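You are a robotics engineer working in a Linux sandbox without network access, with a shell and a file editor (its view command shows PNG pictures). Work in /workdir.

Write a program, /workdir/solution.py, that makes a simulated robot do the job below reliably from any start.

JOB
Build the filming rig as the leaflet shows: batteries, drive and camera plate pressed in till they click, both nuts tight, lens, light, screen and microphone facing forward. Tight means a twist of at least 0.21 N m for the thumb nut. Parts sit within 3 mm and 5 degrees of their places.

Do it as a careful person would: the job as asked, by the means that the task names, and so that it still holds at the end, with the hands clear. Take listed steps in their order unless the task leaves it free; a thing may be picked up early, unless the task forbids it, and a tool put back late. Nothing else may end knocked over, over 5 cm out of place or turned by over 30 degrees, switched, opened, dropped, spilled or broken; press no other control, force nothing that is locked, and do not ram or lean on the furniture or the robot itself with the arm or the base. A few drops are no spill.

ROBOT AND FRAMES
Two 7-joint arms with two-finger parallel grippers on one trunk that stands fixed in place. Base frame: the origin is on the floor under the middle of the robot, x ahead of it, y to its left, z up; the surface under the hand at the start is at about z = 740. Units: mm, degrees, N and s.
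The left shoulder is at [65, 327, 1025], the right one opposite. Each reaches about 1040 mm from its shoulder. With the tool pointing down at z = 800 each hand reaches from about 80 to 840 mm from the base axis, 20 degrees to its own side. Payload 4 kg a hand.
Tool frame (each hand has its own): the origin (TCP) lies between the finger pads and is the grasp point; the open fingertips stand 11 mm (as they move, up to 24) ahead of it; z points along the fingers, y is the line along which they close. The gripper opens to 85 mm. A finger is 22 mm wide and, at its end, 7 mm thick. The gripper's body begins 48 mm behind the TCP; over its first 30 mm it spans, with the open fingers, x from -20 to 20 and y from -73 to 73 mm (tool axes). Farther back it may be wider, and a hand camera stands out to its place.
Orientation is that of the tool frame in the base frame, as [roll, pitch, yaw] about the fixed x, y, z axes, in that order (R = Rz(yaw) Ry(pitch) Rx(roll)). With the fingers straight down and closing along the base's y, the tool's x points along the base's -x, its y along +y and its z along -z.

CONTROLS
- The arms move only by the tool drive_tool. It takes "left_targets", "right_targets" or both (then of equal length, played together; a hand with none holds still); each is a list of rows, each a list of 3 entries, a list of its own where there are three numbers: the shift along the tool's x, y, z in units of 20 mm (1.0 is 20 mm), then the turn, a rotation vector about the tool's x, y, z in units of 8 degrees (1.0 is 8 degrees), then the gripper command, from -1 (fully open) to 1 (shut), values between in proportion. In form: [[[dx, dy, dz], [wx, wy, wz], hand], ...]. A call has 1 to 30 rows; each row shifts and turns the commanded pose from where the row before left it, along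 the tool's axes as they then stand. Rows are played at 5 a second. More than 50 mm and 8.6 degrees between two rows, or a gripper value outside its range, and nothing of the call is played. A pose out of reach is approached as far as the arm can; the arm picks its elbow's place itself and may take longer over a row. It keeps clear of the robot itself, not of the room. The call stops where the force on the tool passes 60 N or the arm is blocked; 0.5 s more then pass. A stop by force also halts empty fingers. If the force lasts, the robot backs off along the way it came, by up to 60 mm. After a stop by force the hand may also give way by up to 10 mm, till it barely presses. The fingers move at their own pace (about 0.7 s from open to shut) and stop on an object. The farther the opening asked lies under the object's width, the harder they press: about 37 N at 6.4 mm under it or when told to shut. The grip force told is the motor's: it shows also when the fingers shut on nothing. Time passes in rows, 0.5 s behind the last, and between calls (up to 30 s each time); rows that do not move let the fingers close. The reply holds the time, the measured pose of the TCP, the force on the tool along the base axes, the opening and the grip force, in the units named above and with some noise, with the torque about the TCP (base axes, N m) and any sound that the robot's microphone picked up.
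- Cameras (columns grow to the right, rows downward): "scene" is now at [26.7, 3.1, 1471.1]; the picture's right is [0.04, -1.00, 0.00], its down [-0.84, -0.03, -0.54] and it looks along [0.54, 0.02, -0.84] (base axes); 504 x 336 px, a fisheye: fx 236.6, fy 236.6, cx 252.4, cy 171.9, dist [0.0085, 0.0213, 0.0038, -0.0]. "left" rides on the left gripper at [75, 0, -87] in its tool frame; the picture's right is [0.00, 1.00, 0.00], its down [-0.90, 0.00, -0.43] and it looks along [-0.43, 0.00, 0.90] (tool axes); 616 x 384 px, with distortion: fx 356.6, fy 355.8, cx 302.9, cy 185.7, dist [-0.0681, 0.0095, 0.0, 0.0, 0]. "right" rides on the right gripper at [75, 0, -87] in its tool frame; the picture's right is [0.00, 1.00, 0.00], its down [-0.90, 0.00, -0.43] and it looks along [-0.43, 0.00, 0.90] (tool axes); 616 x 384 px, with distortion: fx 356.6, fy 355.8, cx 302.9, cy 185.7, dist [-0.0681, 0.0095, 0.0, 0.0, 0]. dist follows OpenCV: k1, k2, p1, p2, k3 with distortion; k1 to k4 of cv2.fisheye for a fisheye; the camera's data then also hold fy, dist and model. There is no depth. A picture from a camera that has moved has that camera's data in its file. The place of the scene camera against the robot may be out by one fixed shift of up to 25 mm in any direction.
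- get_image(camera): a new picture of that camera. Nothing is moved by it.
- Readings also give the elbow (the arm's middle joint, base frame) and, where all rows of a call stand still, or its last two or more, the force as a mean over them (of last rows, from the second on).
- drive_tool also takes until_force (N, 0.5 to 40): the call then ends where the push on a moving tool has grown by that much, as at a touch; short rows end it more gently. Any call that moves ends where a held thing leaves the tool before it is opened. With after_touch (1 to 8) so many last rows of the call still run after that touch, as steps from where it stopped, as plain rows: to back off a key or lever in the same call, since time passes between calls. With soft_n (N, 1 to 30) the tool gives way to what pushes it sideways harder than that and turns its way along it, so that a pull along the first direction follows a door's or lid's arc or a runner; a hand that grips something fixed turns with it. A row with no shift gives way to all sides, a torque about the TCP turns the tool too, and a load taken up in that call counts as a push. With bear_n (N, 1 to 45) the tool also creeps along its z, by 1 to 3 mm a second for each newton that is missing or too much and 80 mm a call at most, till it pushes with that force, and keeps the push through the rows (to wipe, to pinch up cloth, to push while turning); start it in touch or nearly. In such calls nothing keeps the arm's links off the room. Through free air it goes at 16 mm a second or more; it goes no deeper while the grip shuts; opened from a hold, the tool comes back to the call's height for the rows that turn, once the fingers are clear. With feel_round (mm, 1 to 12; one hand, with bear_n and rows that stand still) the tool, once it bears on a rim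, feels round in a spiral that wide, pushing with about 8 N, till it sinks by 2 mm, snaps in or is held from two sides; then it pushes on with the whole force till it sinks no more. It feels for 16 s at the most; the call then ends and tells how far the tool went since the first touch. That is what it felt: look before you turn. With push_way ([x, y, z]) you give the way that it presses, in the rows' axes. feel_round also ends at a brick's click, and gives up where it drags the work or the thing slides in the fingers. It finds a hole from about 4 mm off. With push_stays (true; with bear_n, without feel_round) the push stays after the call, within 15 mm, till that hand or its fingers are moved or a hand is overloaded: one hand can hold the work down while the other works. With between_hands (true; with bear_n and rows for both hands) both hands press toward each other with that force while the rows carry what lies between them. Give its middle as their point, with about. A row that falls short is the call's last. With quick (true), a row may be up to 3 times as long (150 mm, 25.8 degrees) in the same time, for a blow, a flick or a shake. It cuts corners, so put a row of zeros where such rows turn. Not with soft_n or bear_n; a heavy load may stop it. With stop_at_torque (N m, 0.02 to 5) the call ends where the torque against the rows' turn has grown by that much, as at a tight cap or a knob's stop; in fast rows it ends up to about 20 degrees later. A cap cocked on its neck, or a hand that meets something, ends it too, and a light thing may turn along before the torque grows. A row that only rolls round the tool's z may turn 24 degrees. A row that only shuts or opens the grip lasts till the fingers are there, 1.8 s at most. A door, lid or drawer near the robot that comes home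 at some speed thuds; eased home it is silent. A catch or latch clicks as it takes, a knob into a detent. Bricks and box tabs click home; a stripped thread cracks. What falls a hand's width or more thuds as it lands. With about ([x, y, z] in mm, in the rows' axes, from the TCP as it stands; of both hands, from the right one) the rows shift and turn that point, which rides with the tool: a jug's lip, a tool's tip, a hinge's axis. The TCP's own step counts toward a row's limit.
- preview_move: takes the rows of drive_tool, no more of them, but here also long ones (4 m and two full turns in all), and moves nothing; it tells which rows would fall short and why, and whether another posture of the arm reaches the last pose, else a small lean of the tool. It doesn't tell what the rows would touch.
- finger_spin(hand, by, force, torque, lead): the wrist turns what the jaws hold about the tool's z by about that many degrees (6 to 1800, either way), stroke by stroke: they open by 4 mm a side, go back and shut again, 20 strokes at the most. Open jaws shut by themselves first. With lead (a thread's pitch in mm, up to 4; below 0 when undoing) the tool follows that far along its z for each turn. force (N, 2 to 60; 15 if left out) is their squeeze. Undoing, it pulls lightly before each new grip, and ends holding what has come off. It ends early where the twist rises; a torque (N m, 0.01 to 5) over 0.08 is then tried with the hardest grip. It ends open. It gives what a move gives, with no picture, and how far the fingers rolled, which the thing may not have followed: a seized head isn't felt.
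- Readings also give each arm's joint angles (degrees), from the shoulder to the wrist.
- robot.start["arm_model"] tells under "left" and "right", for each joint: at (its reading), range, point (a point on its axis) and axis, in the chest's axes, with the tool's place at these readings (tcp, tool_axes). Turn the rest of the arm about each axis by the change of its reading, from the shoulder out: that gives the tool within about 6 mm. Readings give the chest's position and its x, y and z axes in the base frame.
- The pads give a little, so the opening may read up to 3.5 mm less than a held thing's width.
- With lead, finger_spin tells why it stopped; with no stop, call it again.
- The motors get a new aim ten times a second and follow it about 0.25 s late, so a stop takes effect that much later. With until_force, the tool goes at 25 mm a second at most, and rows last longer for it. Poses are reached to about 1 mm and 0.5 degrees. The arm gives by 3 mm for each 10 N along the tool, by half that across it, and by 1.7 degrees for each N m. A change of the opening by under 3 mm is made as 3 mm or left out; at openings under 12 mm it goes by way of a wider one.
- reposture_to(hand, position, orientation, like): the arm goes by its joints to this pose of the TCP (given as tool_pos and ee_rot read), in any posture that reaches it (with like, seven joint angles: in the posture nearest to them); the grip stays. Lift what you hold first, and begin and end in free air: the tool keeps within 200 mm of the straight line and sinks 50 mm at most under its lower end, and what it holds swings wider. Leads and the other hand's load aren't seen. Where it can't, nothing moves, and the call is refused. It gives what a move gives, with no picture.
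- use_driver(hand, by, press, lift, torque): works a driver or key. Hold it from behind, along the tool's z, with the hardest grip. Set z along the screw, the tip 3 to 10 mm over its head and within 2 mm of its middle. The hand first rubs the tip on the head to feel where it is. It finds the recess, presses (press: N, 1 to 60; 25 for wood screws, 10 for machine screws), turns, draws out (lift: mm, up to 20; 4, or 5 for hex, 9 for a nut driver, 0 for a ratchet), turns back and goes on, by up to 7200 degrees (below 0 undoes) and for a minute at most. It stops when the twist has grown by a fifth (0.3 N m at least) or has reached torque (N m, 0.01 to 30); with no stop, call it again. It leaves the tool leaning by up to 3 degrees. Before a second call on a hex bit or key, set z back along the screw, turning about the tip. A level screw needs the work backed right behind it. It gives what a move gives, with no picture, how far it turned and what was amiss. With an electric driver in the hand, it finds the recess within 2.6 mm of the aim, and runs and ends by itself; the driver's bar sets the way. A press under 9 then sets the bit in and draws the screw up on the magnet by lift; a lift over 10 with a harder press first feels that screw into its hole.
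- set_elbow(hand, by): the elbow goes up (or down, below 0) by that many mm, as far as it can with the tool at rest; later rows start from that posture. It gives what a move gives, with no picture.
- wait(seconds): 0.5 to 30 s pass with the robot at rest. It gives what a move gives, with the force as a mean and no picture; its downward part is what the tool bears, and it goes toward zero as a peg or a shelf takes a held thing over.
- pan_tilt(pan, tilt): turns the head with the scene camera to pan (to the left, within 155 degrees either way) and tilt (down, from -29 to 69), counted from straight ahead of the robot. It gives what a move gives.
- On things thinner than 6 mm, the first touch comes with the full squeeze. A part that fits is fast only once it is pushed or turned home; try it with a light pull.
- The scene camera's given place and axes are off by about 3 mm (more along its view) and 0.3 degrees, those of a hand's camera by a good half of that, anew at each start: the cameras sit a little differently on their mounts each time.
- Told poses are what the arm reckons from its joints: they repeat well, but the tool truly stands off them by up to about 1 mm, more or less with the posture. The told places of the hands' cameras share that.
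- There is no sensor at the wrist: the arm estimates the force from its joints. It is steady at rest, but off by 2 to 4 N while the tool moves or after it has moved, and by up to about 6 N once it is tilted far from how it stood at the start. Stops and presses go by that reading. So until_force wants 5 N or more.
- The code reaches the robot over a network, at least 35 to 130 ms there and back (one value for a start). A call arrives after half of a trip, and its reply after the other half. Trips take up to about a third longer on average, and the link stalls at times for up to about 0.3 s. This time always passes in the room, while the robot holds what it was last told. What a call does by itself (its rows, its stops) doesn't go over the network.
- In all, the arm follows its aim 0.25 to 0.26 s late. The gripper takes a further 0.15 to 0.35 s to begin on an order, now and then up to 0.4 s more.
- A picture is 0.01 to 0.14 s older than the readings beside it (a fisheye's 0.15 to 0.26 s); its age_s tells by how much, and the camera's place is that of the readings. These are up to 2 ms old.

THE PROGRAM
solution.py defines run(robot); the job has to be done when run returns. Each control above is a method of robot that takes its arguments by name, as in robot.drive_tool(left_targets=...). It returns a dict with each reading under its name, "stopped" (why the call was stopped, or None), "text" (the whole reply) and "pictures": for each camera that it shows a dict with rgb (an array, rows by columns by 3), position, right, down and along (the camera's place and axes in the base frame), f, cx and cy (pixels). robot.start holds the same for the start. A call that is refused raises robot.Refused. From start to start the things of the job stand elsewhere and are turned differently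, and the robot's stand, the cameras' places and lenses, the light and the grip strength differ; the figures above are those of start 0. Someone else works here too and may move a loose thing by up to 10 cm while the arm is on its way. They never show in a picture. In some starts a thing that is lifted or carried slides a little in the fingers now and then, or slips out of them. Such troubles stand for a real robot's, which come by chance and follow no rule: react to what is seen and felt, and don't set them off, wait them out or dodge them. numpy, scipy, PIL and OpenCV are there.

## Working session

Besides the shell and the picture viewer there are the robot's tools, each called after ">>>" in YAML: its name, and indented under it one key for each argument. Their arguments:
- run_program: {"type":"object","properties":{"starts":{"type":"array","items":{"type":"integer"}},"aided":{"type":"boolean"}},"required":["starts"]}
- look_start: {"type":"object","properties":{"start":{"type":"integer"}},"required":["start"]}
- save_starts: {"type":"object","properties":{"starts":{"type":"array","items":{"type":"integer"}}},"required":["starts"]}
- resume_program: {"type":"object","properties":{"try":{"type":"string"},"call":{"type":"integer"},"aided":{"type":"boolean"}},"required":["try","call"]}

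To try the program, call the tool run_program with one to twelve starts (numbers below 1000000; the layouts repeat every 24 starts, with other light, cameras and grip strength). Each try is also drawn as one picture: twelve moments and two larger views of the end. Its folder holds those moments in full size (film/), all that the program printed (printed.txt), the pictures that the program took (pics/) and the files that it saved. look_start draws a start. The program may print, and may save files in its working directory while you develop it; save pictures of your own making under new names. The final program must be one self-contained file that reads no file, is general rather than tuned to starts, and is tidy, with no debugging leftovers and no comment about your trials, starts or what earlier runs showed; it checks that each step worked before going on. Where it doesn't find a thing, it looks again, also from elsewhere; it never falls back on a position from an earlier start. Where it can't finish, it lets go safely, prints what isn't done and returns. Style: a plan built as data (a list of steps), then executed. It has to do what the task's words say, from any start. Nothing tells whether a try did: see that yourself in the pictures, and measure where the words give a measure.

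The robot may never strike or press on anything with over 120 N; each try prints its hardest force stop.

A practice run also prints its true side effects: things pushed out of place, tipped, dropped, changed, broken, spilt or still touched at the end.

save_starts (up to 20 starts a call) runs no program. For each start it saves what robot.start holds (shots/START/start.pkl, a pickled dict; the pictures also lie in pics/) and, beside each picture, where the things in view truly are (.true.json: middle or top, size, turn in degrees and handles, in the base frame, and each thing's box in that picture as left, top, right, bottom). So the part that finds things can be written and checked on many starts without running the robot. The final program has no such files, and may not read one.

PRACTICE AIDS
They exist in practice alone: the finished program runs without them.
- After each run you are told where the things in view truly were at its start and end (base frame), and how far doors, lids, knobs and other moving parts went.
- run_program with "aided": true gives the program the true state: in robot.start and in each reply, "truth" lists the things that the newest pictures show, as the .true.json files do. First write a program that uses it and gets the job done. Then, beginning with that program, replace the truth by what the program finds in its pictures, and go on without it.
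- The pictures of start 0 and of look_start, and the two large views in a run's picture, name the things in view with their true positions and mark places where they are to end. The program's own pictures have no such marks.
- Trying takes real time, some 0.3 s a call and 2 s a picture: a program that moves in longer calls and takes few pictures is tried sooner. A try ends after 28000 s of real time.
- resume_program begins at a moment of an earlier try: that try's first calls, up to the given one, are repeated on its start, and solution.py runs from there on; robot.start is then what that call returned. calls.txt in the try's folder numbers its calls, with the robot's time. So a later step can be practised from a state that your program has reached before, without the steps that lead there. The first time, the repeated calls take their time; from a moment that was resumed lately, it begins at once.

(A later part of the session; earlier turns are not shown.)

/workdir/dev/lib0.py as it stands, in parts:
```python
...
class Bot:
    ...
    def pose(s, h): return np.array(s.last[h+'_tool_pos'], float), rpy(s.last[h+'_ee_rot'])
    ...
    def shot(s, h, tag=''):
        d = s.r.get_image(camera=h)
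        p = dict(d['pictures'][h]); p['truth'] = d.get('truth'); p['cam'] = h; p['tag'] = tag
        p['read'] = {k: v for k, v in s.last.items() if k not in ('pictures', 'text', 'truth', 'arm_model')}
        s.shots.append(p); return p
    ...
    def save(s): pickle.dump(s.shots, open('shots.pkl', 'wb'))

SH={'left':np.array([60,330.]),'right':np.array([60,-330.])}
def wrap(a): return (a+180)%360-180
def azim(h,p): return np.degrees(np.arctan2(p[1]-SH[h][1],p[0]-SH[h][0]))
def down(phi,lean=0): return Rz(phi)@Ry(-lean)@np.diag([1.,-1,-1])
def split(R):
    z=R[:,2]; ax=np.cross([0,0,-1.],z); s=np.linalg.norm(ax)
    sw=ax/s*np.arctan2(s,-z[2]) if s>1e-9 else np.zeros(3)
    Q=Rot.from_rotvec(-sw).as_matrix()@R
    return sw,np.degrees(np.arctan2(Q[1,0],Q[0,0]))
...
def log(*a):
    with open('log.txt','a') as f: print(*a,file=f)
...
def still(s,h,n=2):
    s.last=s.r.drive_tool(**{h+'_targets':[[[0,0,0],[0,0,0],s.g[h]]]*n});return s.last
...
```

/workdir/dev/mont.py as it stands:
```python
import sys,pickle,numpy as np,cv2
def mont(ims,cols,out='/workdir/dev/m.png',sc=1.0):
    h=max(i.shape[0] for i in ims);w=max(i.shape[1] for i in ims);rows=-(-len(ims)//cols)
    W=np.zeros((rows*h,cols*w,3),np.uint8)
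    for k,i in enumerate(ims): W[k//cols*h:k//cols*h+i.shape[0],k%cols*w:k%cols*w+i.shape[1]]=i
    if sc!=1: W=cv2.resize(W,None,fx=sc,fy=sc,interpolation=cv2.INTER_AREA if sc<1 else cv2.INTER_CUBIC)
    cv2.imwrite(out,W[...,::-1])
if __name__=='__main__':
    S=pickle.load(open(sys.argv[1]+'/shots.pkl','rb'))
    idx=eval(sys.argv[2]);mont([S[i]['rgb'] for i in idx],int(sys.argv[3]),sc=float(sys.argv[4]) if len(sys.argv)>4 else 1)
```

View /workdir/dev/m.png

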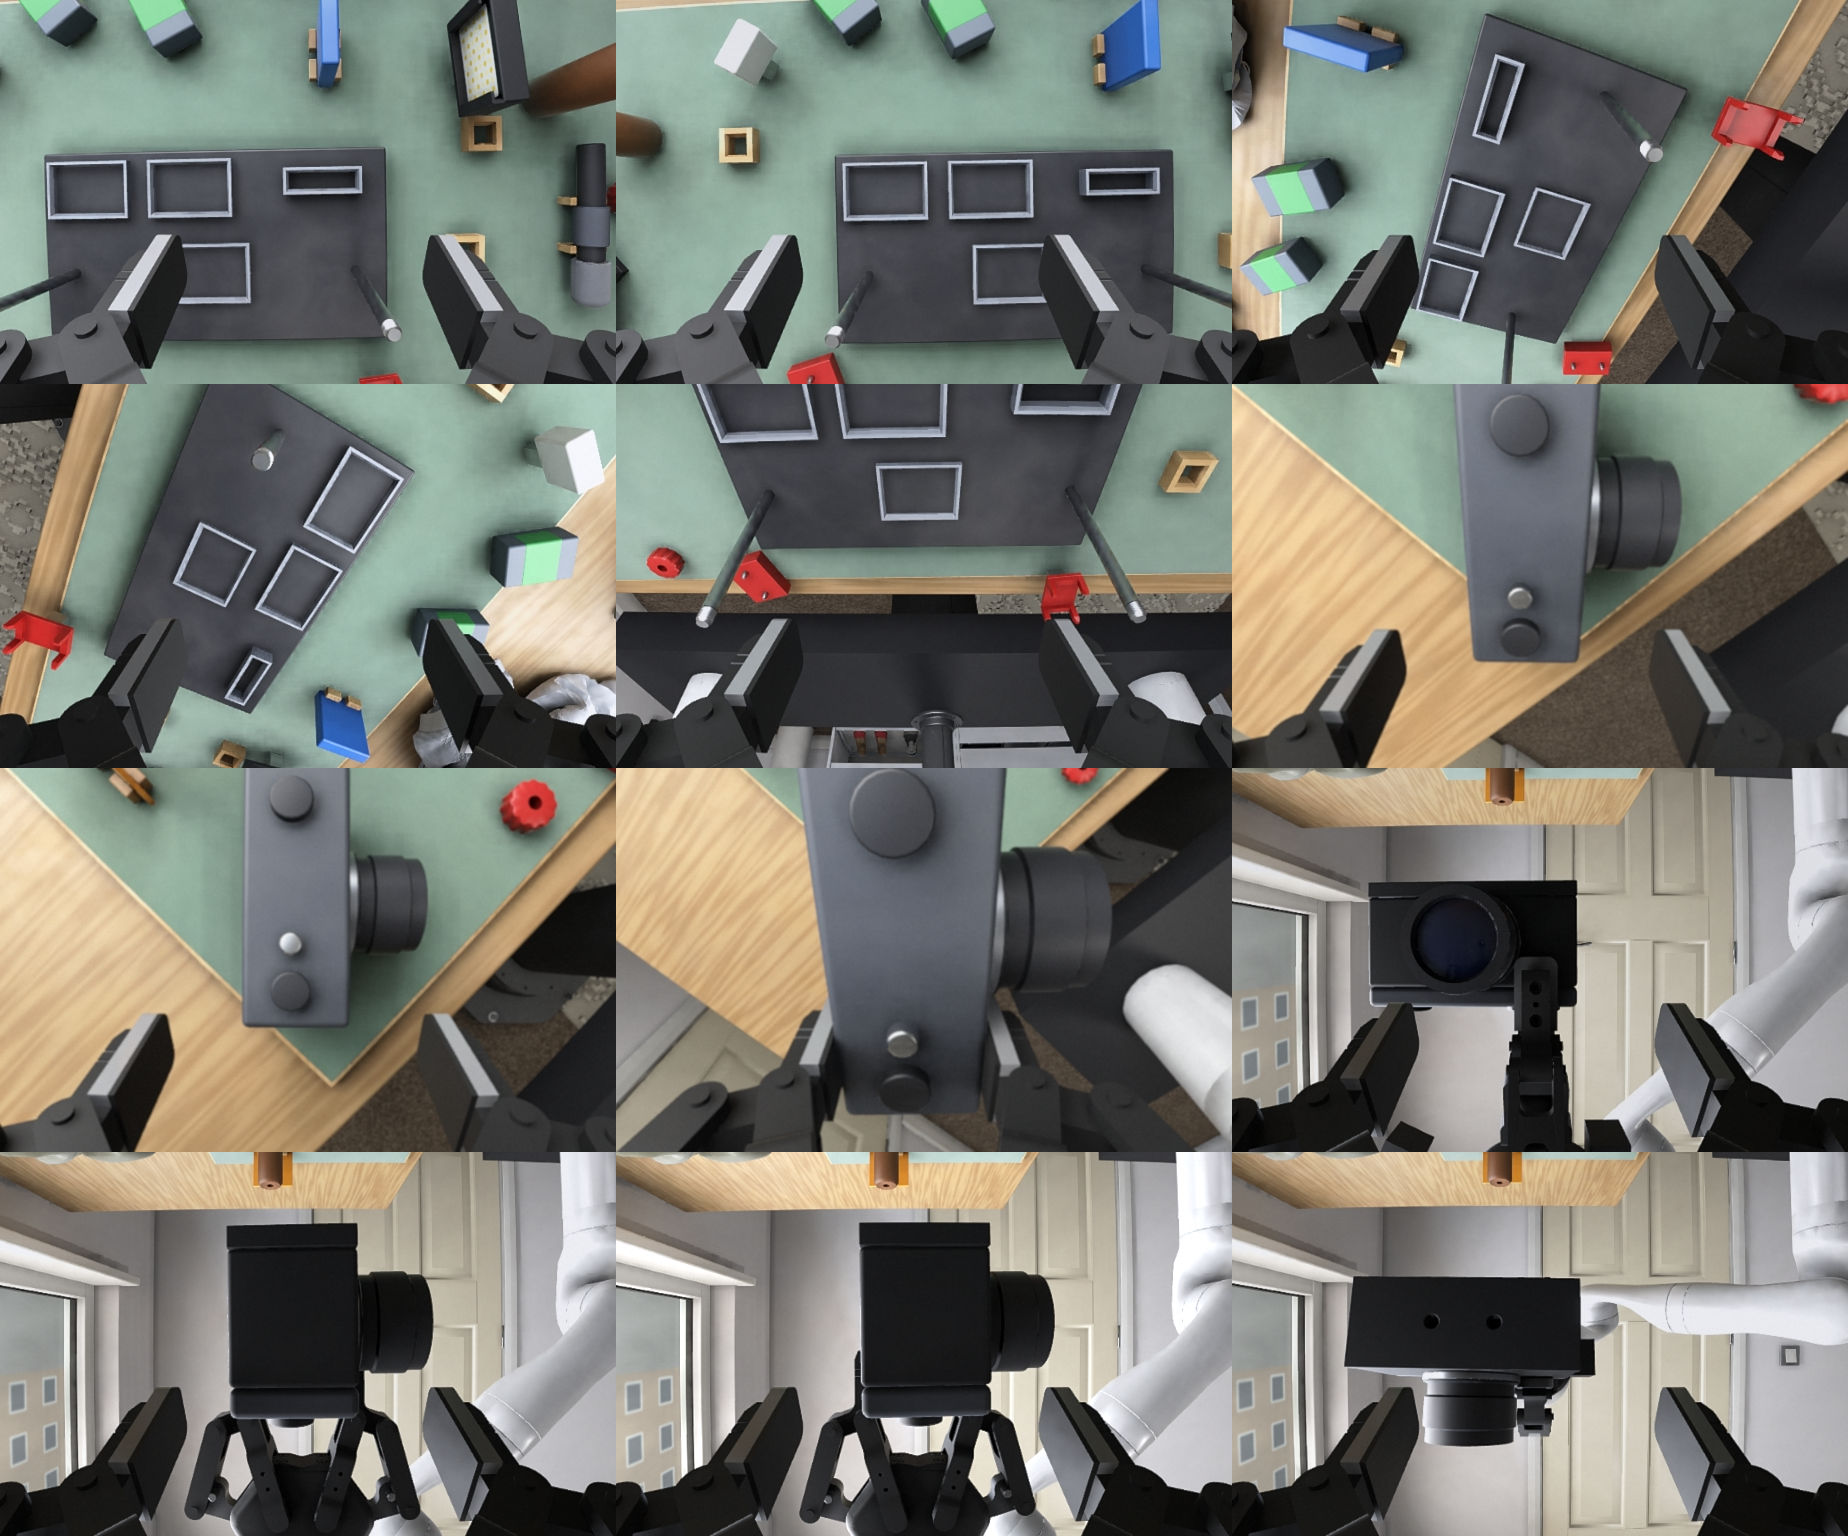

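```bash
cd /workdir; cat > /tmp/a.py <<'E'
import sys;sys.path.insert(0,'dev')
from mont import *
S=pickle.load(open('runs/006_start0/shots.pkl','rb'))
def g(i): return (255*(i/255.)**0.7).astype(np.uint8)
for out,L in (('dev/m.png',(13,20,27,48,55,34)),('dev/m2.png',(41,62,69,76,83))):
  ims=[]
  for i in L:
    for k in (0,1,2,3,4,6):
        if i==83 and k>4: continue
        im=g(S[i+k]['rgb'])
        y={0:70,1:60,2:114}.get(k,50)
        im=im[y:y+270,168:438]
        ims.append(im if k<3 else im[::-1,::-1])
  mont(ims,6,out,1.15 if L[0]==41 else 1)
E
python3 /tmp/a.py
```

```text
(no output)
```

View /workdir/dev/m.png

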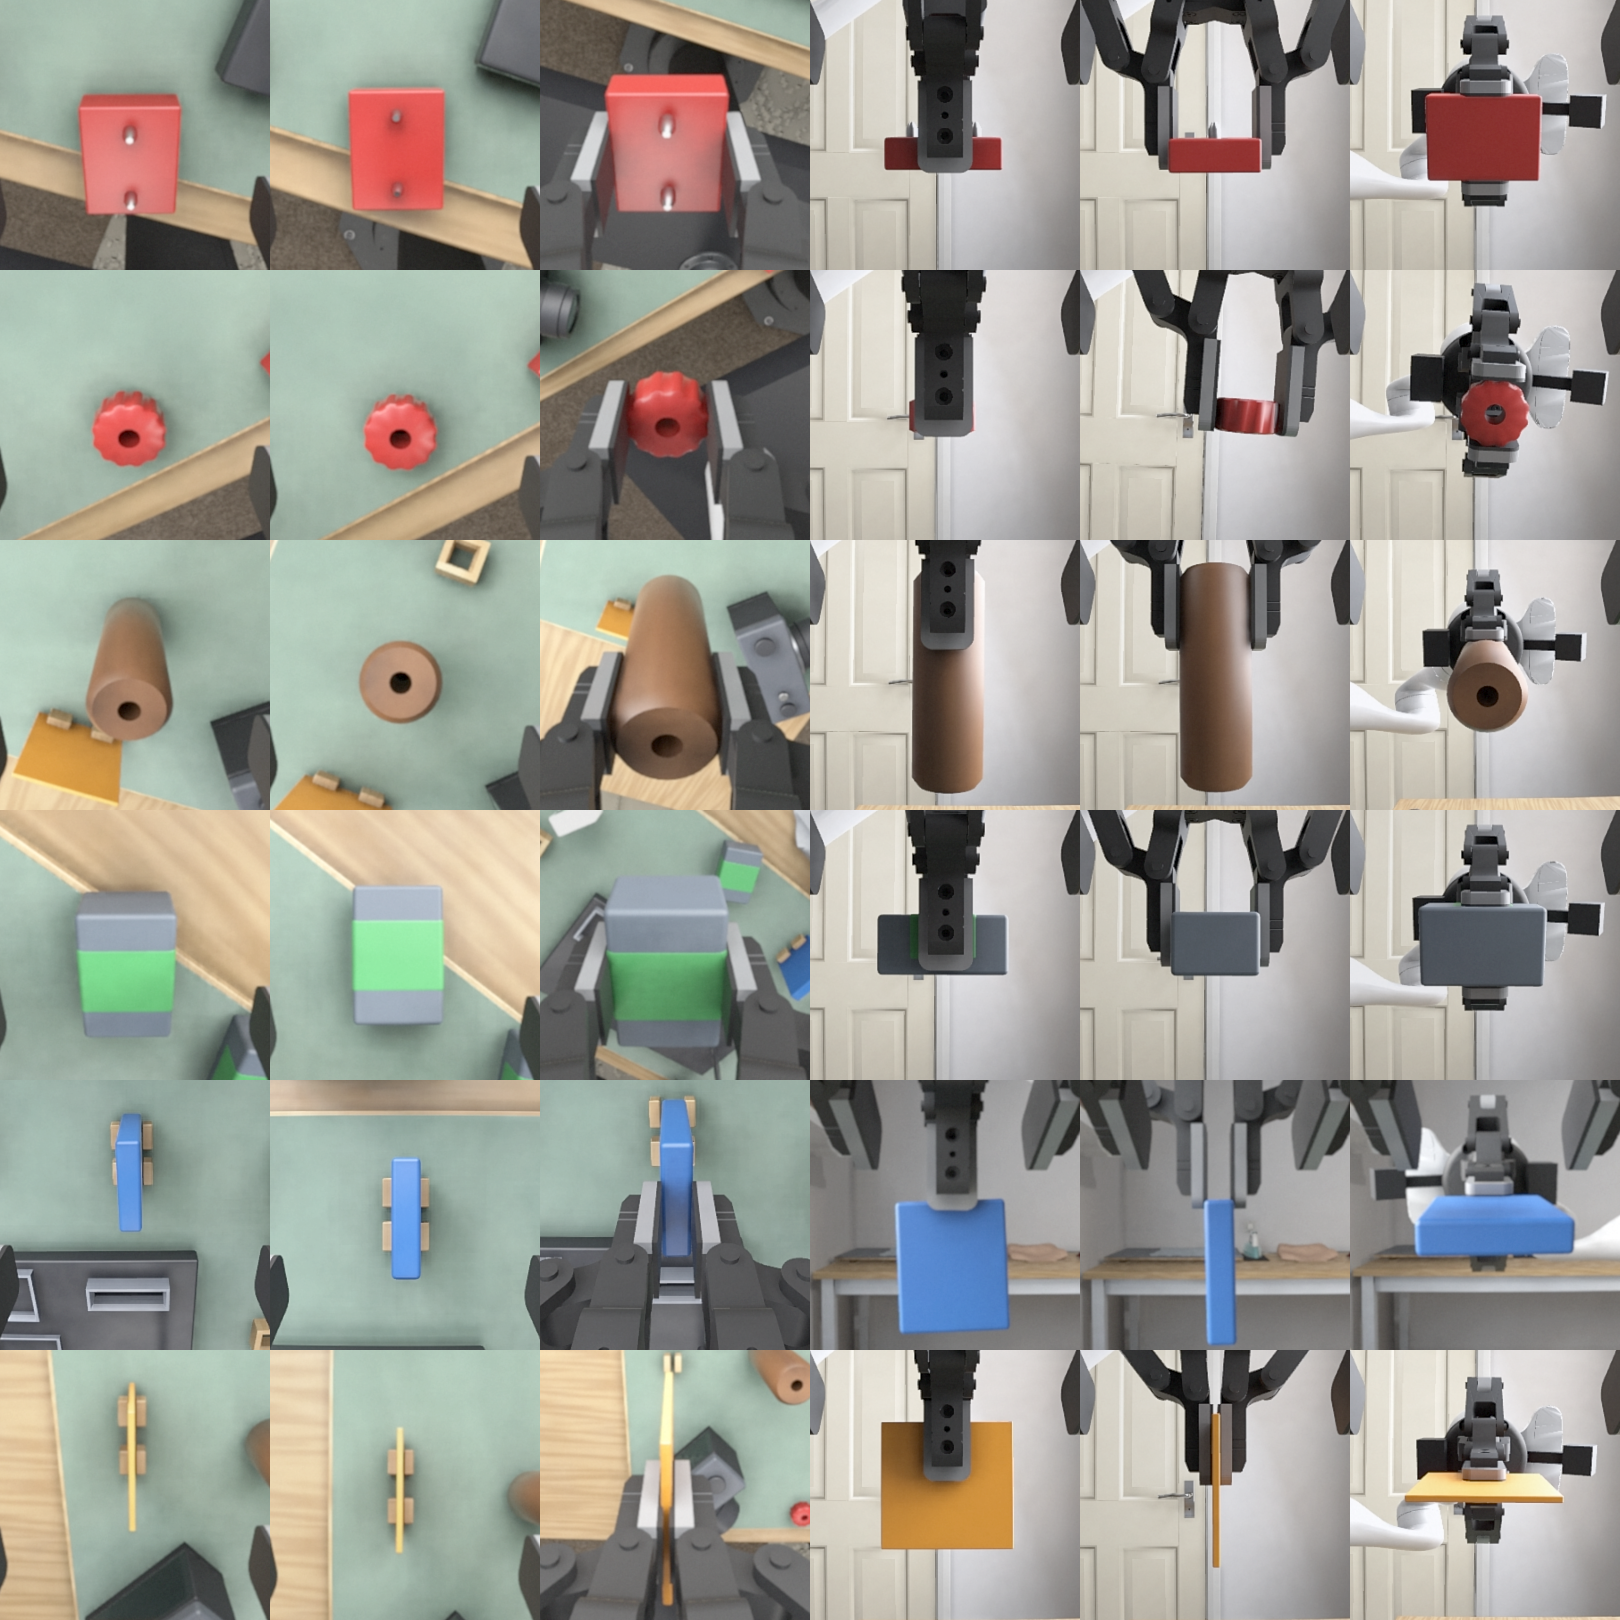

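View /workdir/dev/m2.png

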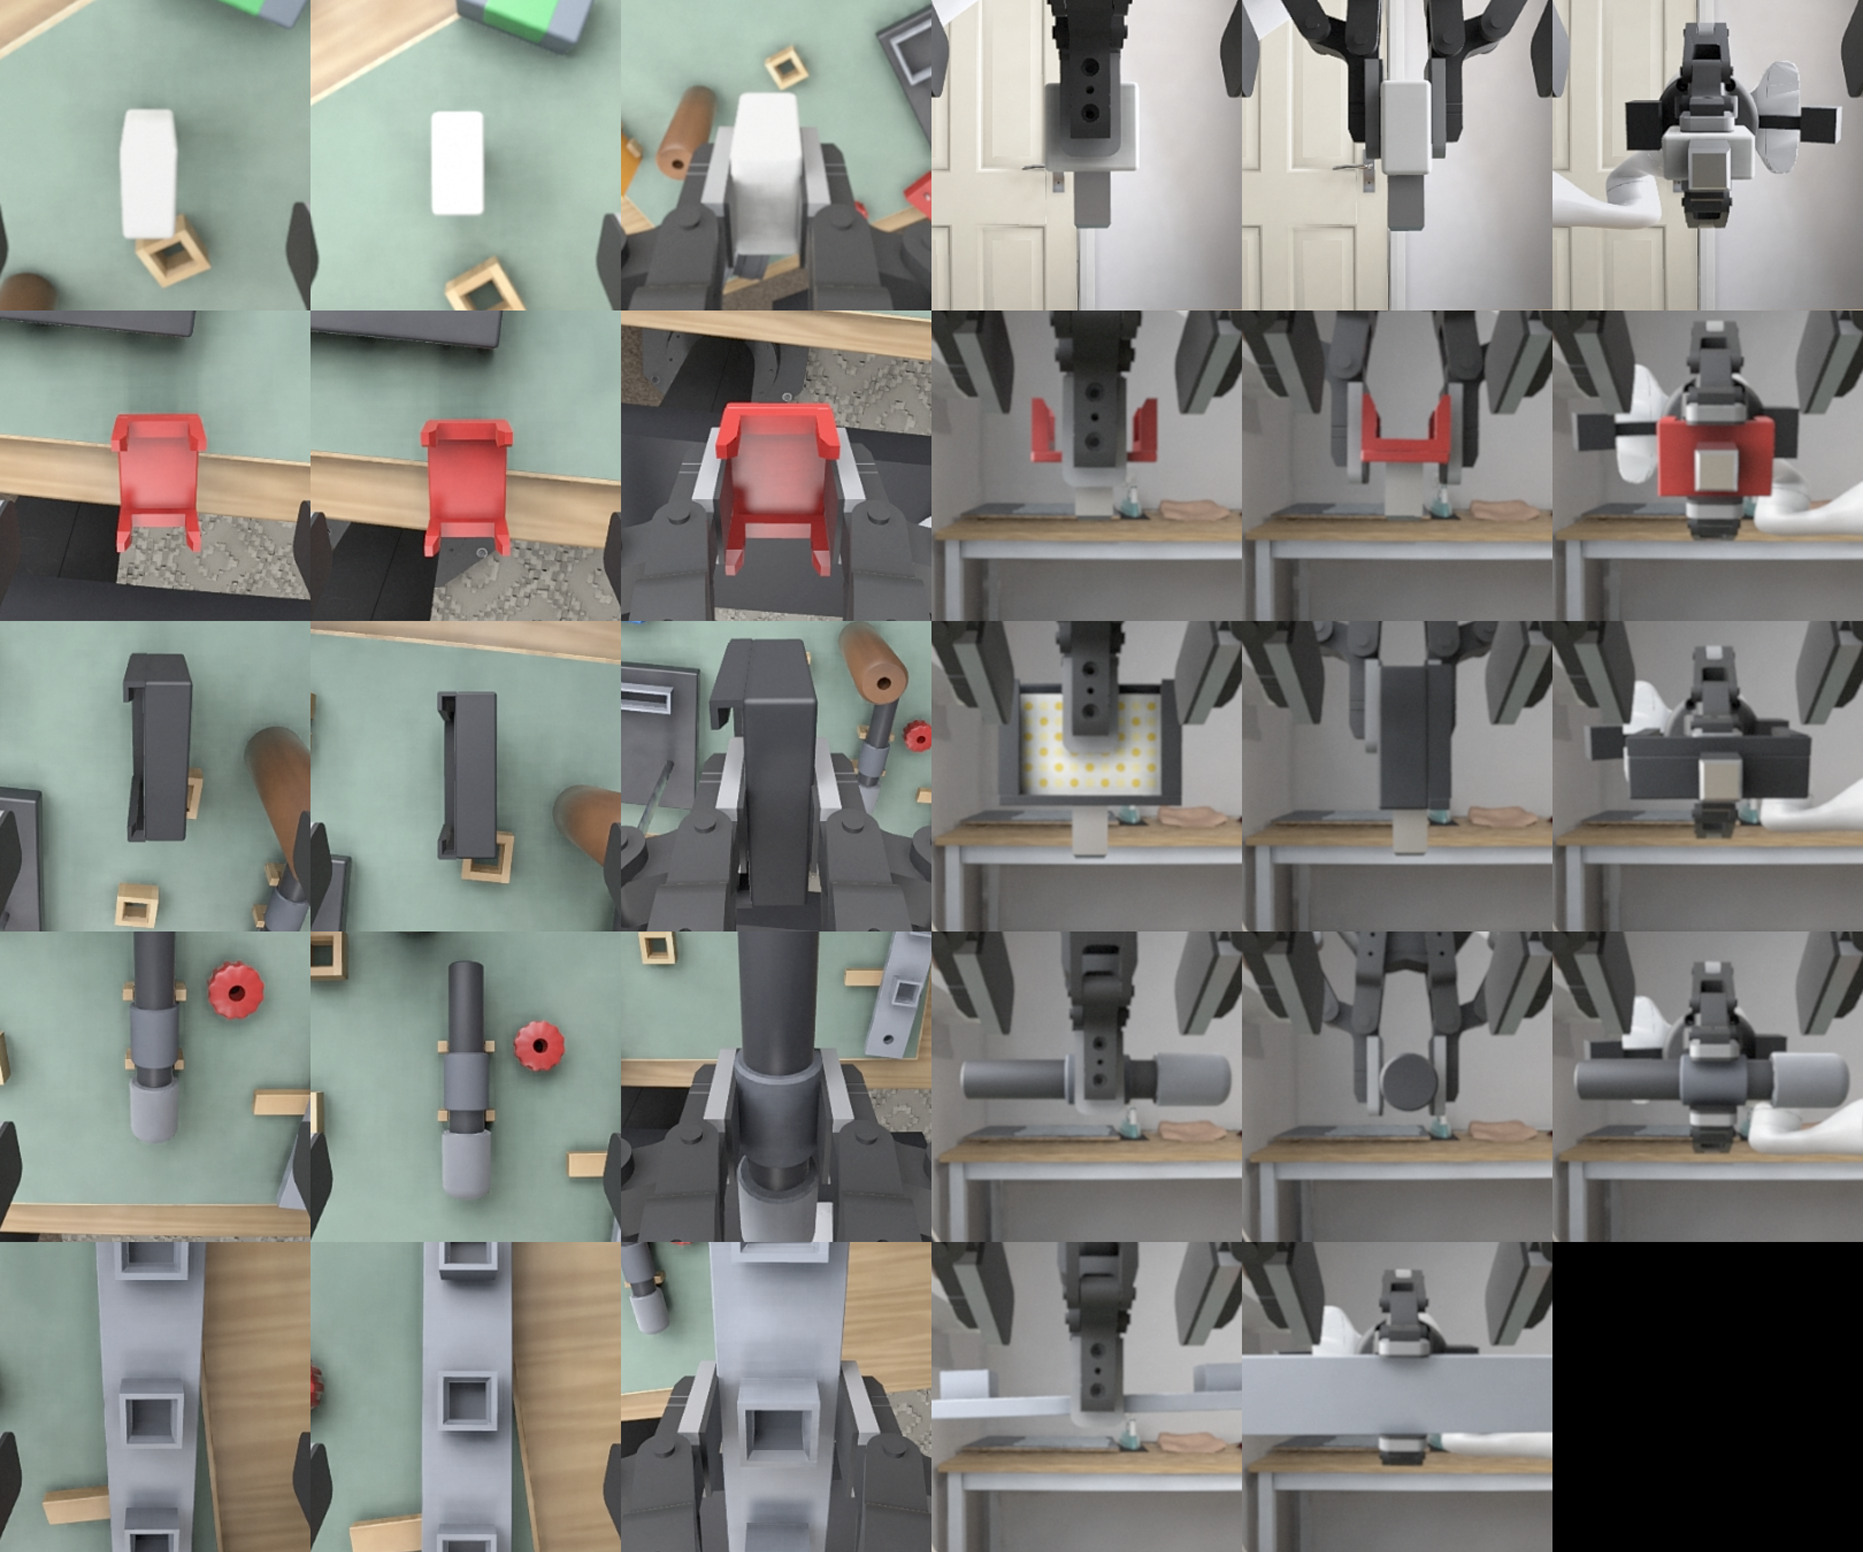

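```bash
cd /workdir
cat dev/lib0.py > solution.py; cat >> solution.py <<'E'
def plan(s,h,p,R,n=None,step=48,ang=8.4):
    p=np.array(p,float);p0,R0=s.cmd[h]; s0,f0=split(R0); s1,f1=split(R)
    j=(1 if h=='right' else -1)*s.last[h+'_joint angles'][6]
    f0=azim(h,p0)+j+wrap(f0-azim(h,p0)-j); f1=azim(h,p)+wrap(f1-azim(h,p))
    if n is None: return int(max(1,np.ceil(np.linalg.norm(p-p0)/step),np.ceil(np.hypot(abs(f1-f0),np.degrees(np.linalg.norm(s1-s0)))*1.05/ang)))
    rows=[];Ra=R0
    for i in range(1,n+1):
        t=i/n;Rb=Rot.from_rotvec(s0+(s1-s0)*t).as_matrix()@down(f0+(f1-f0)*t)
        rows.append([(Ra.T@(p-p0)/n/20).tolist(),(np.degrees(Rot.from_matrix(Ra.T@Rb).as_rotvec())/8).tolist(),s.g[h]]);Ra=Rb
    s.cmd[h]=(p,R)
    return rows
def err(s,h):
    q,Q=s.pose(h);p,R=s.cmd[h]
    return h,(q-p).round(1),np.degrees(Rot.from_matrix(Q@R.T).as_rotvec()).round(1),s.last['clock']
def both(s,G,quick=False,tail=1):
    k=dict(step=100,ang=16) if quick else {}
    n=max(plan(s,h,*g,**k) for h,g in G.items())
    rows={h:plan(s,h,*g,n=n)+[[[0,0,0],[0,0,0],s.g[h]]]*tail for h,g in G.items()}
    t=time.time()
    for i in range(0,n+tail,30):
        s.last=s.r.drive_tool(**{h+'_targets':r[i:i+30] for h,r in rows.items()},**({'quick':True} if quick else {}))
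        if s.last['stopped']: print(s.last['stopped'])
    for h in G: log(n,round(time.time()-t,1),*err(s,h),s.last[h+'_joint angles'])
def run(robot):
    t0=time.time()
    b=Bot(robot);b.cmd={h:b.pose(h) for h in SH}
    T=robot.start['truth']
    d=[t for t in T if t['name']=='video drive'][0]['centre'];mx,my=d[0]-110,d[1]+90
    for i,(dx,dy) in enumerate([(-110,270),(-110,450),(110,450),(110,270),(110,90),(-110,90)]):
        both(b,{'left':([mx+dx-31,my+dy,1095],down(0,25)),'right':([mx+dx-31,my+dy-540,1095],down(0,25))},quick=(i==0))
        b.shot('left','survey');b.shot('right','survey')
    if int(os.getcwd().split('start')[-1])<30:
      c=[t for t in T if t['name']=='rig base'][0]['centre']
      for h,o in (('left','right'),('right','left')):
        sg=1 if h=='left' else -1
        p=np.array([c[0]-20,c[1]+sg*40,925.])
        for i,f in enumerate((-120,0,120)):
            both(b,{h:(p,down(azim(h,p)+f)),o:([400,-sg*480,1095],down(0))});b.shot(h,'cal')
            if i==2:
                for k in range(3): b.still(h,1);log('   still',*err(b,h))
                b.shot(h,'cal2')
                for k in range(3):
                    both(b,{h:(b.cmd[h][0]+[0.3,0,0],b.cmd[h][1])},tail=0)
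    b.save(); print(round(time.time()-t0))
E
```

```text
(no output)
```

>>> run_program:
  starts: [24,25,26,27,28,29]
  aided: true

```text
start 24: the program ran to its end; ended at 46 s after 44 calls; force stops 0; side effects: none; picture: runs/007_start24/film.png
truly, at the start (base frame, mm): rig base middle [438.0, 33.0, 814.0], turned -89.0 degrees; wooden grip middle [526.0, 336.0, 798.0], turned -68.0 degrees; wooden grip middle [558.0, -233.0, 798.0], turned 106.0 degrees; video camera middle [377.0, 397.0, 784.0], turned -45.0 degrees; top bar middle [460.0, -384.0, 764.0], turned 173.0 degrees; video light middle [575.0, -162.0, 784.0], turned -173.0 degrees; warm filter middle [531.0, 425.0, 779.0], turned 1.0 degrees; sound receiver middle [582.0, 228.0, 776.0], turned 151.0 degrees; microphone cradle middle [317.0, -97.0, 770.0], turned -83.0 degrees; microphone middle [454.0, -267.0, 766.0], turned -89.0 degrees; rig battery middle [634.0, 165.0, 761.0], turned 39.0 degrees; thumb nut middle [337.0, 267.0, 755.0], turned -31.0 degrees; rig battery middle [622.0, 74.0, 761.0], turned -152.0 degrees; thumb nut middle [475.0, -308.0, 755.0], turned -86.0 degrees; video drive middle [590.0, -54.0, 778.0], turned 1.0 degrees; camera plate middle [317.0, 185.0, 758.0], turned -161.0 degrees
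truly, at the end (base frame, mm): rig base middle [438.0, 33.0, 814.0], turned -89.0 degrees; wooden grip middle [526.0, 336.0, 798.0], turned -68.0 degrees; wooden grip middle [558.0, -233.0, 798.0], turned 106.0 degrees; video camera middle [377.0, 397.0, 784.0], turned -45.0 degrees; top bar middle [460.0, -384.0, 764.0], turned 173.0 degrees; video light middle [575.0, -162.0, 784.0], turned -173.0 degrees; warm filter middle [531.0, 425.0, 779.0], turned 1.0 degrees; sound receiver middle [582.0, 228.0, 776.0], turned 151.0 degrees; microphone cradle middle [317.0, -97.0, 770.0], turned -83.0 degrees; microphone middle [454.0, -267.0, 766.0], turned -89.0 degrees; rig battery middle [634.0, 165.0, 761.0], turned 39.0 degrees; thumb nut middle [337.0, 267.0, 755.0], turned -31.0 degrees; rig battery middle [622.0, 74.0, 761.0], turned -152.0 degrees; thumb nut middle [475.0, -308.0, 755.0], turned -86.0 degrees; video drive middle [590.0, -54.0, 778.0], turned 1.0 degrees; camera plate middle [317.0, 185.0, 758.0], turned -161.0 degrees
45

start 25: the program ran to its end; ended at 49 s after 44 calls; force stops 0; side effects: none; picture: runs/007_start25/film.png
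truly, at the start (base frame, mm): rig base middle [493.0, -96.0, 814.0], turned -90.0 degrees; wooden grip middle [681.0, 38.0, 798.0], turned -113.0 degrees; wooden grip middle [656.0, -327.0, 798.0], turned 31.0 degrees; video camera middle [466.0, 369.0, 781.0], turned -146.0 degrees; top bar middle [353.0, -356.0, 756.0], turned -91.0 degrees; video light middle [602.0, -352.0, 784.0], turned 82.0 degrees; warm filter middle [594.0, 294.0, 779.0], turned 0.0 degrees; sound receiver middle [695.0, -77.0, 776.0], turned 160.0 degrees; microphone cradle middle [462.0, -341.0, 770.0], turned -54.0 degrees; microphone middle [542.0, -450.0, 761.0], turned -84.0 degrees; rig battery middle [593.0, 218.0, 761.0], turned 175.0 degrees; thumb nut middle [365.0, 96.0, 755.0], turned -16.0 degrees; rig battery middle [651.0, 139.0, 761.0], turned 94.0 degrees; thumb nut middle [453.0, -526.0, 755.0], turned 6.0 degrees; video drive middle [642.0, -186.0, 778.0], turned 0.0 degrees; camera plate middle [367.0, -4.0, 758.0], turned 116.0 degrees
truly, at the end (base frame, mm): rig base middle [493.0, -96.0, 814.0], turned -90.0 degrees; wooden grip middle [681.0, 38.0, 798.0], turned -113.0 degrees; wooden grip middle [656.0, -327.0, 798.0], turned 31.0 degrees; video camera middle [466.0, 369.0, 781.0], turned -146.0 degrees; top bar middle [353.0, -356.0, 756.0], turned -91.0 degrees; video light middle [602.0, -352.0, 784.0], turned 82.0 degrees; warm filter middle [594.0, 294.0, 779.0], turned 0.0 degrees; sound receiver middle [695.0, -77.0, 776.0], turned 160.0 degrees; microphone cradle middle [462.0, -341.0, 770.0], turned -54.0 degrees; microphone middle [542.0, -450.0, 761.0], turned -84.0 degrees; rig battery middle [593.0, 218.0, 761.0], turned 175.0 degrees;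 thumb nut middle [365.0, 96.0, 755.0], turned -16.0 degrees; rig battery middle [651.0, 139.0, 761.0], turned 94.0 degrees; thumb nut middle [453.0, -526.0, 755.0], turned 6.0 degrees; video drive middle [642.0, -186.0, 778.0], turned 0.0 degrees; camera plate middle [367.0, -4.0, 758.0], turned 116.0 degrees
48

start 26: the program ran to its end; ended at 52 s after 44 calls; force stops 0; side effects: none; picture: runs/007_start26/film.png
truly, at the start (base frame, mm): rig base middle [585.0, -140.0, 814.0], turned -90.0 degrees; wooden grip middle [631.0, 180.0, 798.0], turned 155.0 degrees; wooden grip middle [694.0, -467.0, 798.0], turned -77.0 degrees; video camera middle [508.0, 270.0, 784.0], turned -8.0 degrees; top bar middle [563.0, -586.0, 758.0], turned -16.0 degrees; video light middle [759.0, -358.0, 784.0], turned -159.0 degrees; warm filter middle [685.0, 250.0, 779.0], turned 0.0 degrees; sound receiver middle [678.0, 46.0, 776.0], turned 8.0 degrees; microphone cradle middle [530.0, -317.0, 770.0], turned -18.0 degrees; microphone middle [514.0, -434.0, 761.0], turned -52.0 degrees; rig battery middle [710.0, -12.0, 761.0], turned -7.0 degrees; thumb nut middle [448.0, 145.0, 753.0], turned -87.0 degrees; rig battery middle [760.0, -162.0, 761.0], turned 21.0 degrees; thumb nut middle [476.0, -266.0, 755.0], turned 168.0 degrees; video drive middle [735.0, -230.0, 778.0], turned 0.0 degrees; camera plate middle [608.0, 103.0, 758.0], turned -19.0 degrees
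truly, at the end (base frame, mm): rig base middle [585.0, -140.0, 814.0], turned -90.0 degrees; wooden grip middle [631.0, 180.0, 798.0], turned 155.0 degrees; wooden grip middle [694.0, -467.0, 798.0], turned -77.0 degrees; video camera middle [508.0, 270.0, 784.0], turned -8.0 degrees; top bar middle [563.0, -586.0, 758.0], turned -16.0 degrees; video light middle [759.0, -358.0, 784.0], turned -159.0 degrees; warm filter middle [685.0, 250.0, 779.0], turned 0.0 degrees; sound receiver middle [678.0, 46.0, 776.0], turned 8.0 degrees; microphone cradle middle [530.0, -317.0, 770.0], turned -18.0 degrees; microphone middle [514.0, -434.0, 761.0], turned -52.0 degrees; rig battery middle [710.0, -12.0, 761.0], turned -7.0 degrees; thumb nut middle [448.0, 145.0, 753.0], turned -87.0 degrees; rig battery middle [760.0, -162.0, 761.0], turned 21.0 degrees; thumb nut middle [476.0, -266.0, 755.0], turned 168.0 degrees; video drive middle [735.0, -230.0, 778.0], turned 0.0 degrees; camera plate middle [608.0, 103.0, 758.0], turned -19.0 degrees
47

start 27: the program ran to its end; ended at 50 s after 44 calls; force stops 0; side effects: none; picture: runs/007_start27/film.png
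truly, at the start (base frame, mm): rig base middle [585.0, -140.0, 814.0], turned -90.0 degrees; wooden grip middle [699.0, 176.0, 798.0], turned -144.0 degrees; wooden grip middle [736.0, -404.0, 798.0], turned -147.0 degrees; video camera middle [575.0, 174.0, 784.0], turned 171.0 degrees; top bar middle [625.0, -525.0, 766.0], turned 0.0 degrees; video light middle [790.0, -420.0, 784.0], turned -85.0 degrees; warm filter middle [685.0, 250.0, 779.0], turned 0.0 degrees; sound receiver middle [722.0, -1.0, 776.0], turned 45.0 degrees; microphone cradle middle [481.0, -449.0, 770.0], turned 142.0 degrees; microphone middle [596.0, -440.0, 766.0], turned -90.0 degrees; rig battery middle [781.0, -148.0, 761.0], turned -151.0 degrees; thumb nut middle [518.0, 279.0, 755.0], turned -150.0 degrees; rig battery middle [778.0, -276.0, 761.0], turned -161.0 degrees; thumb nut middle [466.0, -359.0, 755.0], turned 41.0 degrees; video drive middle [735.0, -230.0, 778.0], turned 0.0 degrees; camera plate middle [473.0, 63.0, 758.0], turned 98.0 degrees
truly, at the end (base frame, mm): rig base middle [585.0, -140.0, 814.0], turned -90.0 degrees; wooden grip middle [699.0, 176.0, 798.0], turned -144.0 degrees; wooden grip middle [736.0, -404.0, 798.0], turned -147.0 degrees; video camera middle [575.0, 174.0, 784.0], turned 171.0 degrees; top bar middle [625.0, -525.0, 766.0], turned 0.0 degrees; video light middle [790.0, -420.0, 784.0], turned -85.0 degrees; warm filter middle [685.0, 250.0, 779.0], turned 0.0 degrees; sound receiver middle [722.0, -1.0, 776.0], turned 45.0 degrees; microphone cradle middle [481.0, -449.0, 770.0], turned 142.0 degrees; microphone middle [596.0, -440.0, 766.0], turned -90.0 degrees; rig battery middle [781.0, -148.0, 761.0], turned -151.0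 degrees; thumb nut middle [518.0, 279.0, 755.0], turned -150.0 degrees; rig battery middle [778.0, -276.0, 761.0], turned -161.0 degrees; thumb nut middle [466.0, -359.0, 755.0], turned 41.0 degrees; video drive middle [735.0, -230.0, 778.0], turned 0.0 degrees; camera plate middle [473.0, 63.0, 758.0], turned 98.0 degrees
48

start 28: the program ran to its end; ended at 50 s after 44 calls; force stops 0; side effects: none; picture: runs/007_start28/film.png
truly, at the start (base frame, mm): rig base middle [535.0, -90.0, 814.0], turned -90.0 degrees; wooden grip middle [735.0, 210.0, 798.0], turned -94.0 degrees; wooden grip middle [718.0, -319.0, 798.0], turned 85.0 degrees; video camera middle [498.0, 250.0, 784.0], turned 6.0 degrees; top bar middle [508.0, -518.0, 762.0], turned -167.0 degrees; video light middle [706.0, -385.0, 784.0], turned -43.0 degrees; warm filter middle [635.0, 300.0, 779.0], turned 0.0 degrees; sound receiver middle [726.0, 73.0, 776.0], turned 84.0 degrees; microphone cradle middle [674.0, -246.0, 770.0], turned 136.0 degrees; microphone middle [458.0, -332.0, 761.0], turned 145.0 degrees; rig battery middle [671.0, 67.0, 761.0], turned -108.0 degrees; thumb nut middle [397.0, -47.0, 752.0], turned -39.0 degrees; rig battery middle [730.0, -132.0, 761.0], turned 163.0 degrees; thumb nut middle [422.0, -208.0, 755.0], turned 52.0 degrees; video drive middle [685.0, -180.0, 778.0], turned 0.0 degrees; camera plate middle [540.0, 145.0, 758.0], turned -131.0 degrees
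truly, at the end (base frame, mm): rig base middle [535.0, -90.0, 814.0], turned -90.0 degrees; wooden grip middle [735.0, 210.0, 798.0], turned -94.0 degrees; wooden grip middle [718.0, -319.0, 798.0], turned 85.0 degrees; video camera middle [498.0, 250.0, 784.0], turned 6.0 degrees; top bar middle [508.0, -518.0, 762.0], turned -167.0 degrees; video light middle [706.0, -385.0, 784.0], turned -43.0 degrees; warm filter middle [635.0, 300.0, 779.0], turned 0.0 degrees; sound receiver middle [726.0, 73.0, 776.0], turned 84.0 degrees; microphone cradle middle [674.0, -246.0, 770.0], turned 136.0 degrees; microphone middle [458.0, -332.0, 761.0], turned 145.0 degrees; rig battery middle [671.0, 67.0, 761.0], turned -108.0 degrees; thumb nut middle [397.0, -47.0, 752.0], turned -39.0 degrees; rig battery middle [730.0, -132.0, 761.0], turned 163.0 degrees; thumb nut middle [422.0, -208.0, 755.0], turned 52.0 degrees; video drive middle [685.0, -180.0, 778.0], turned 0.0 degrees; camera plate middle [540.0, 145.0, 758.0], turned -131.0 degrees
47

start 29: the program ran to its end; ended at 47 s after 44 calls; force stops 0; side effects: none; picture: runs/007_start29/film.png
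truly, at the start (base frame, mm): rig base middle [522.0, -39.0, 814.0], turned -97.0 degrees; wooden grip middle [767.0, 135.0, 798.0], turned -103.0 degrees; wooden grip middle [784.0, -263.0, 798.0], turned 100.0 degrees; video camera middle [578.0, 279.0, 784.0], turned 84.0 degrees; top bar middle [660.0, -540.0, 757.0], turned 6.0 degrees; video light middle [737.0, -411.0, 784.0], turned 23.0 degrees; warm filter middle [685.0, 300.0, 779.0], turned 0.0 degrees; sound receiver middle [700.0, 121.0, 776.0], turned 120.0 degrees; microphone cradle middle [568.0, -459.0, 770.0], turned 163.0 degrees; microphone middle [476.0, -270.0, 761.0], turned 43.0 degrees; rig battery middle [779.0, -36.0, 761.0], turned 34.0 degrees; thumb nut middle [497.0, 301.0, 755.0], turned 140.0 degrees; rig battery middle [764.0, -118.0, 761.0], turned 78.0 degrees; thumb nut middle [641.0, -319.0, 755.0], turned 165.0 degrees; video drive middle [735.0, -180.0, 778.0], turned 0.0 degrees; camera plate middle [476.0, 166.0, 758.0], turned -19.0 degrees
truly, at the end (base frame, mm): rig base middle [522.0, -39.0, 814.0], turned -97.0 degrees; wooden grip middle [767.0, 135.0, 798.0], turned -103.0 degrees; wooden grip middle [784.0, -263.0, 798.0], turned 100.0 degrees; video camera middle [578.0, 279.0, 784.0], turned 84.0 degrees; top bar middle [660.0, -540.0, 757.0], turned 6.0 degrees; video light middle [737.0, -411.0, 784.0], turned 23.0 degrees; warm filter middle [685.0, 300.0, 779.0], turned 0.0 degrees; sound receiver middle [700.0, 121.0, 776.0], turned 120.0 degrees; microphone cradle middle [568.0, -459.0, 770.0], turned 163.0 degrees; microphone middle [476.0, -270.0, 761.0], turned 43.0 degrees; rig battery middle [779.0, -36.0, 761.0], turned 34.0 degrees; thumb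 nut middle [497.0, 301.0, 755.0], turned 140.0 degrees; rig battery middle [764.0, -118.0, 761.0], turned 78.0 degrees; video drive middle [735.0, -180.0, 778.0], turned 0.0 degrees; camera plate middle [476.0, 166.0, 758.0], turned -19.0 degrees; green work board middle [625.0, -90.0, 752.0], turned -90.0 degrees
45
```

```bash
cd /workdir; cat runs/*_start24/log.txt
```

```text
12 2.7 left [0.2 0.  0.1] [-0.1 -0.2 -0.1] 3.7 [78.1, -33.9, 30.9, 120.4, 36.9, 74.2, -54.6]
12 2.7 right [ 0.  -0.3  0.2] [-0.  -0.1 -0.3] 3.7 [-4.9, -20.6, -22.8, 116.8, -0.1, 58.5, -18.5]
4 1.4 left [0.1 0.2 0. ] [-0.1 -0.1 -0.1] 5.7 [73.0, -54.8, 40.5, 114.7, 47.9, 87.8, -32.2]
4 1.4 right [ 0.1 -0.2 -0.1] [-0.2  0.  -0.2] 5.7 [-2.2, 6.7, -69.6, 100.3, 31.4, 69.9, -76.0]
5 1.4 left [ 0.8 -0.5  0.6] [-0.  -0.  -0.1] 7.7 [106.8, -50.2, 72.6, 89.9, 60.5, 81.2, -27.5]
5 1.4 right [ 0.4  0.1 -0.2] [-0.2  0.  -0.2] 7.7 [3.5, 31.1, -58.3, 75.5, 48.2, 75.1, -62.8]
4 1.2 left [-0.2 -0.1  0.3] [-0.  -0.  -0.1] 9.5 [124.9, -39.7, 78.1, 95.2, 57.4, 76.7, -48.9]
4 1.2 right [-0.4  0.2  0.7] [-0.1 -0.1 -0.1] 9.5 [-34.3, 22.2, -69.5, 90.2, 37.6, 62.7, -42.0]
4 1.4 left [ 0.4 -0.2  0.6] [-0.  -0.1 -0.1] 11.3 [158.3, -35.9, 94.2, 86.3, 58.3, 79.3, -64.7]
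4 1.4 right [-0.2 -0.4  0.5] [-0.1  0.  -0.1] 11.3 [-65.2, 26.5, -78.6, 90.7, 33.4, 60.3, -17.3]
5 1.5 left [-0.2  0.9  0. ] [-0.  -0.1 -0.1] 13.3 [133.8, -22.5, 55.9, 111.2, 43.9, 79.9, -86.6]
5 1.5 right [ 0.1 -0.1  0.2] [-0.1 -0.1 -0.1] 13.3 [-127.6, 33.8, -137.5, 117.0, 29.4, 65.2, -17.2]
20 3.8 left [-0.1 -0.3 -0.2] [-0.1  0.2 -0. ] 18.1 [170.6, -68.2, 77.8, 99.6, 66.1, 97.5, 61.5]
20 3.8 right [-0.7 -0.2 -0.1] [-0.1 -0.1 -0. ] 18.1 [-78.2, 26.2, -82.9, 87.2, 26.1, 89.4, -4.1]
15 3.2 left [ 0.7 -0.1  0. ] [0.2 0.1 0.2] 22.0 [169.3, -50.8, 97.9, 99.5, 51.7, 78.1, -46.2]
15 3.2 right [-0.8 -0.1  0. ] [-0.1 -0.1 -0. ] 22.0 [-78.3, 26.2, -83.0, 87.2, 26.1, 89.3, -4.1]
15 2.8 left [0.2 0.2 0.1] [-0.  -0.1  0.1] 25.8 [175.2, -36.3, 120.4, 99.7, 34.7, 64.4, -150.2]
15 2.8 right [-0.8 -0.1  0. ] [-0.1 -0.1 -0. ] 25.8 [-78.3, 26.2, -83.0, 87.2, 26.1, 89.3, -4.1]
   still left [0.2 0.  0.1] [-0.  -0.1 -0. ] 26.5
   still left [0.3 0.1 0.2] [-0.  -0.1 -0. ] 27.3
   still left [0.3 0.  0.2] [-0.  -0.1 -0. ] 28.0
1 0.5 left [0.  0.1 0.2] [-0.  -0.1 -0. ] 28.8 [175.2, -36.3, 120.4, 99.7, 34.7, 64.4, -150.1]
1 0.5 left [0.7 0.3 0.3] [-0.  -0.1 -0. ] 29.6 [175.2, -36.4, 120.4, 99.6, 34.7, 64.5, -150.0]
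1 0.5 left [0.3 0.3 0.2] [-0.  -0.1 -0. ] 30.3 [175.2, -36.4, 120.4, 99.6, 34.7, 64.5, -150.0]
11 2.2 right [ 0.3 -0.3 -0.7] [ 0.2  0.2 -0.2] 33.5 [38.4, 30.1, -5.1, 89.7, 2.7, 60.4, -122.2]
11 2.2 left [-0.2  0.2  0.7] [ 0.1  0.1 -0.1] 33.5 [104.2, -49.5, 65.7, 90.0, 47.0, 108.3, -30.4]
16 2.5 right [-0.1 -0.7 -0.7] [-0.1  0.   0.1] 37.5 [20.3, 34.5, -34.9, 89.1, 21.4, 63.3, -18.1]
16 2.5 left [-0.2  0.   0.7] [ 0.1  0.1 -0. ] 37.5 [104.2, -49.5, 65.8, 90.0, 47.0, 108.3, -30.4]
15 2.5 right [-0.4 -0.5 -0.4] [ 0.1 -0.   0. ] 41.3 [6.6, 46.2, -65.2, 88.7, 43.2, 73.2, 84.2]
15 2.5 left [-0.2  0.   0.7] [ 0.1  0.1 -0. ] 41.3 [104.2, -49.5, 65.8, 90.0, 47.0, 108.3, -30.4]
   still right [-0.4 -0.5 -0.2] [ 0.1 -0.  -0.1] 42.1
   still right [-0.4 -0.5 -0.3] [ 0.1 -0.  -0.1] 42.9
   still right [-0.4 -0.5 -0.3] [ 0.1 -0.  -0.1] 43.6
1 0.6 right [ 0.4 -0.3 -0.3] [ 0.1 -0.  -0.1] 44.4 [6.6, 46.3, -65.1, 88.5, 43.2, 73.3, 84.2]
1 0.5 right [ 0.  -0.3 -0.3] [ 0.1 -0.  -0.1] 45.1 [6.6, 46.3, -65.1, 88.5, 43.2, 73.3, 84.2]
1 0.5 right [-0.3 -0.3 -0.2] [ 0.1 -0.  -0.1] 45.9 [6.6, 46.3, -65.1, 88.5, 43.2, 73.3, 84.2]
```

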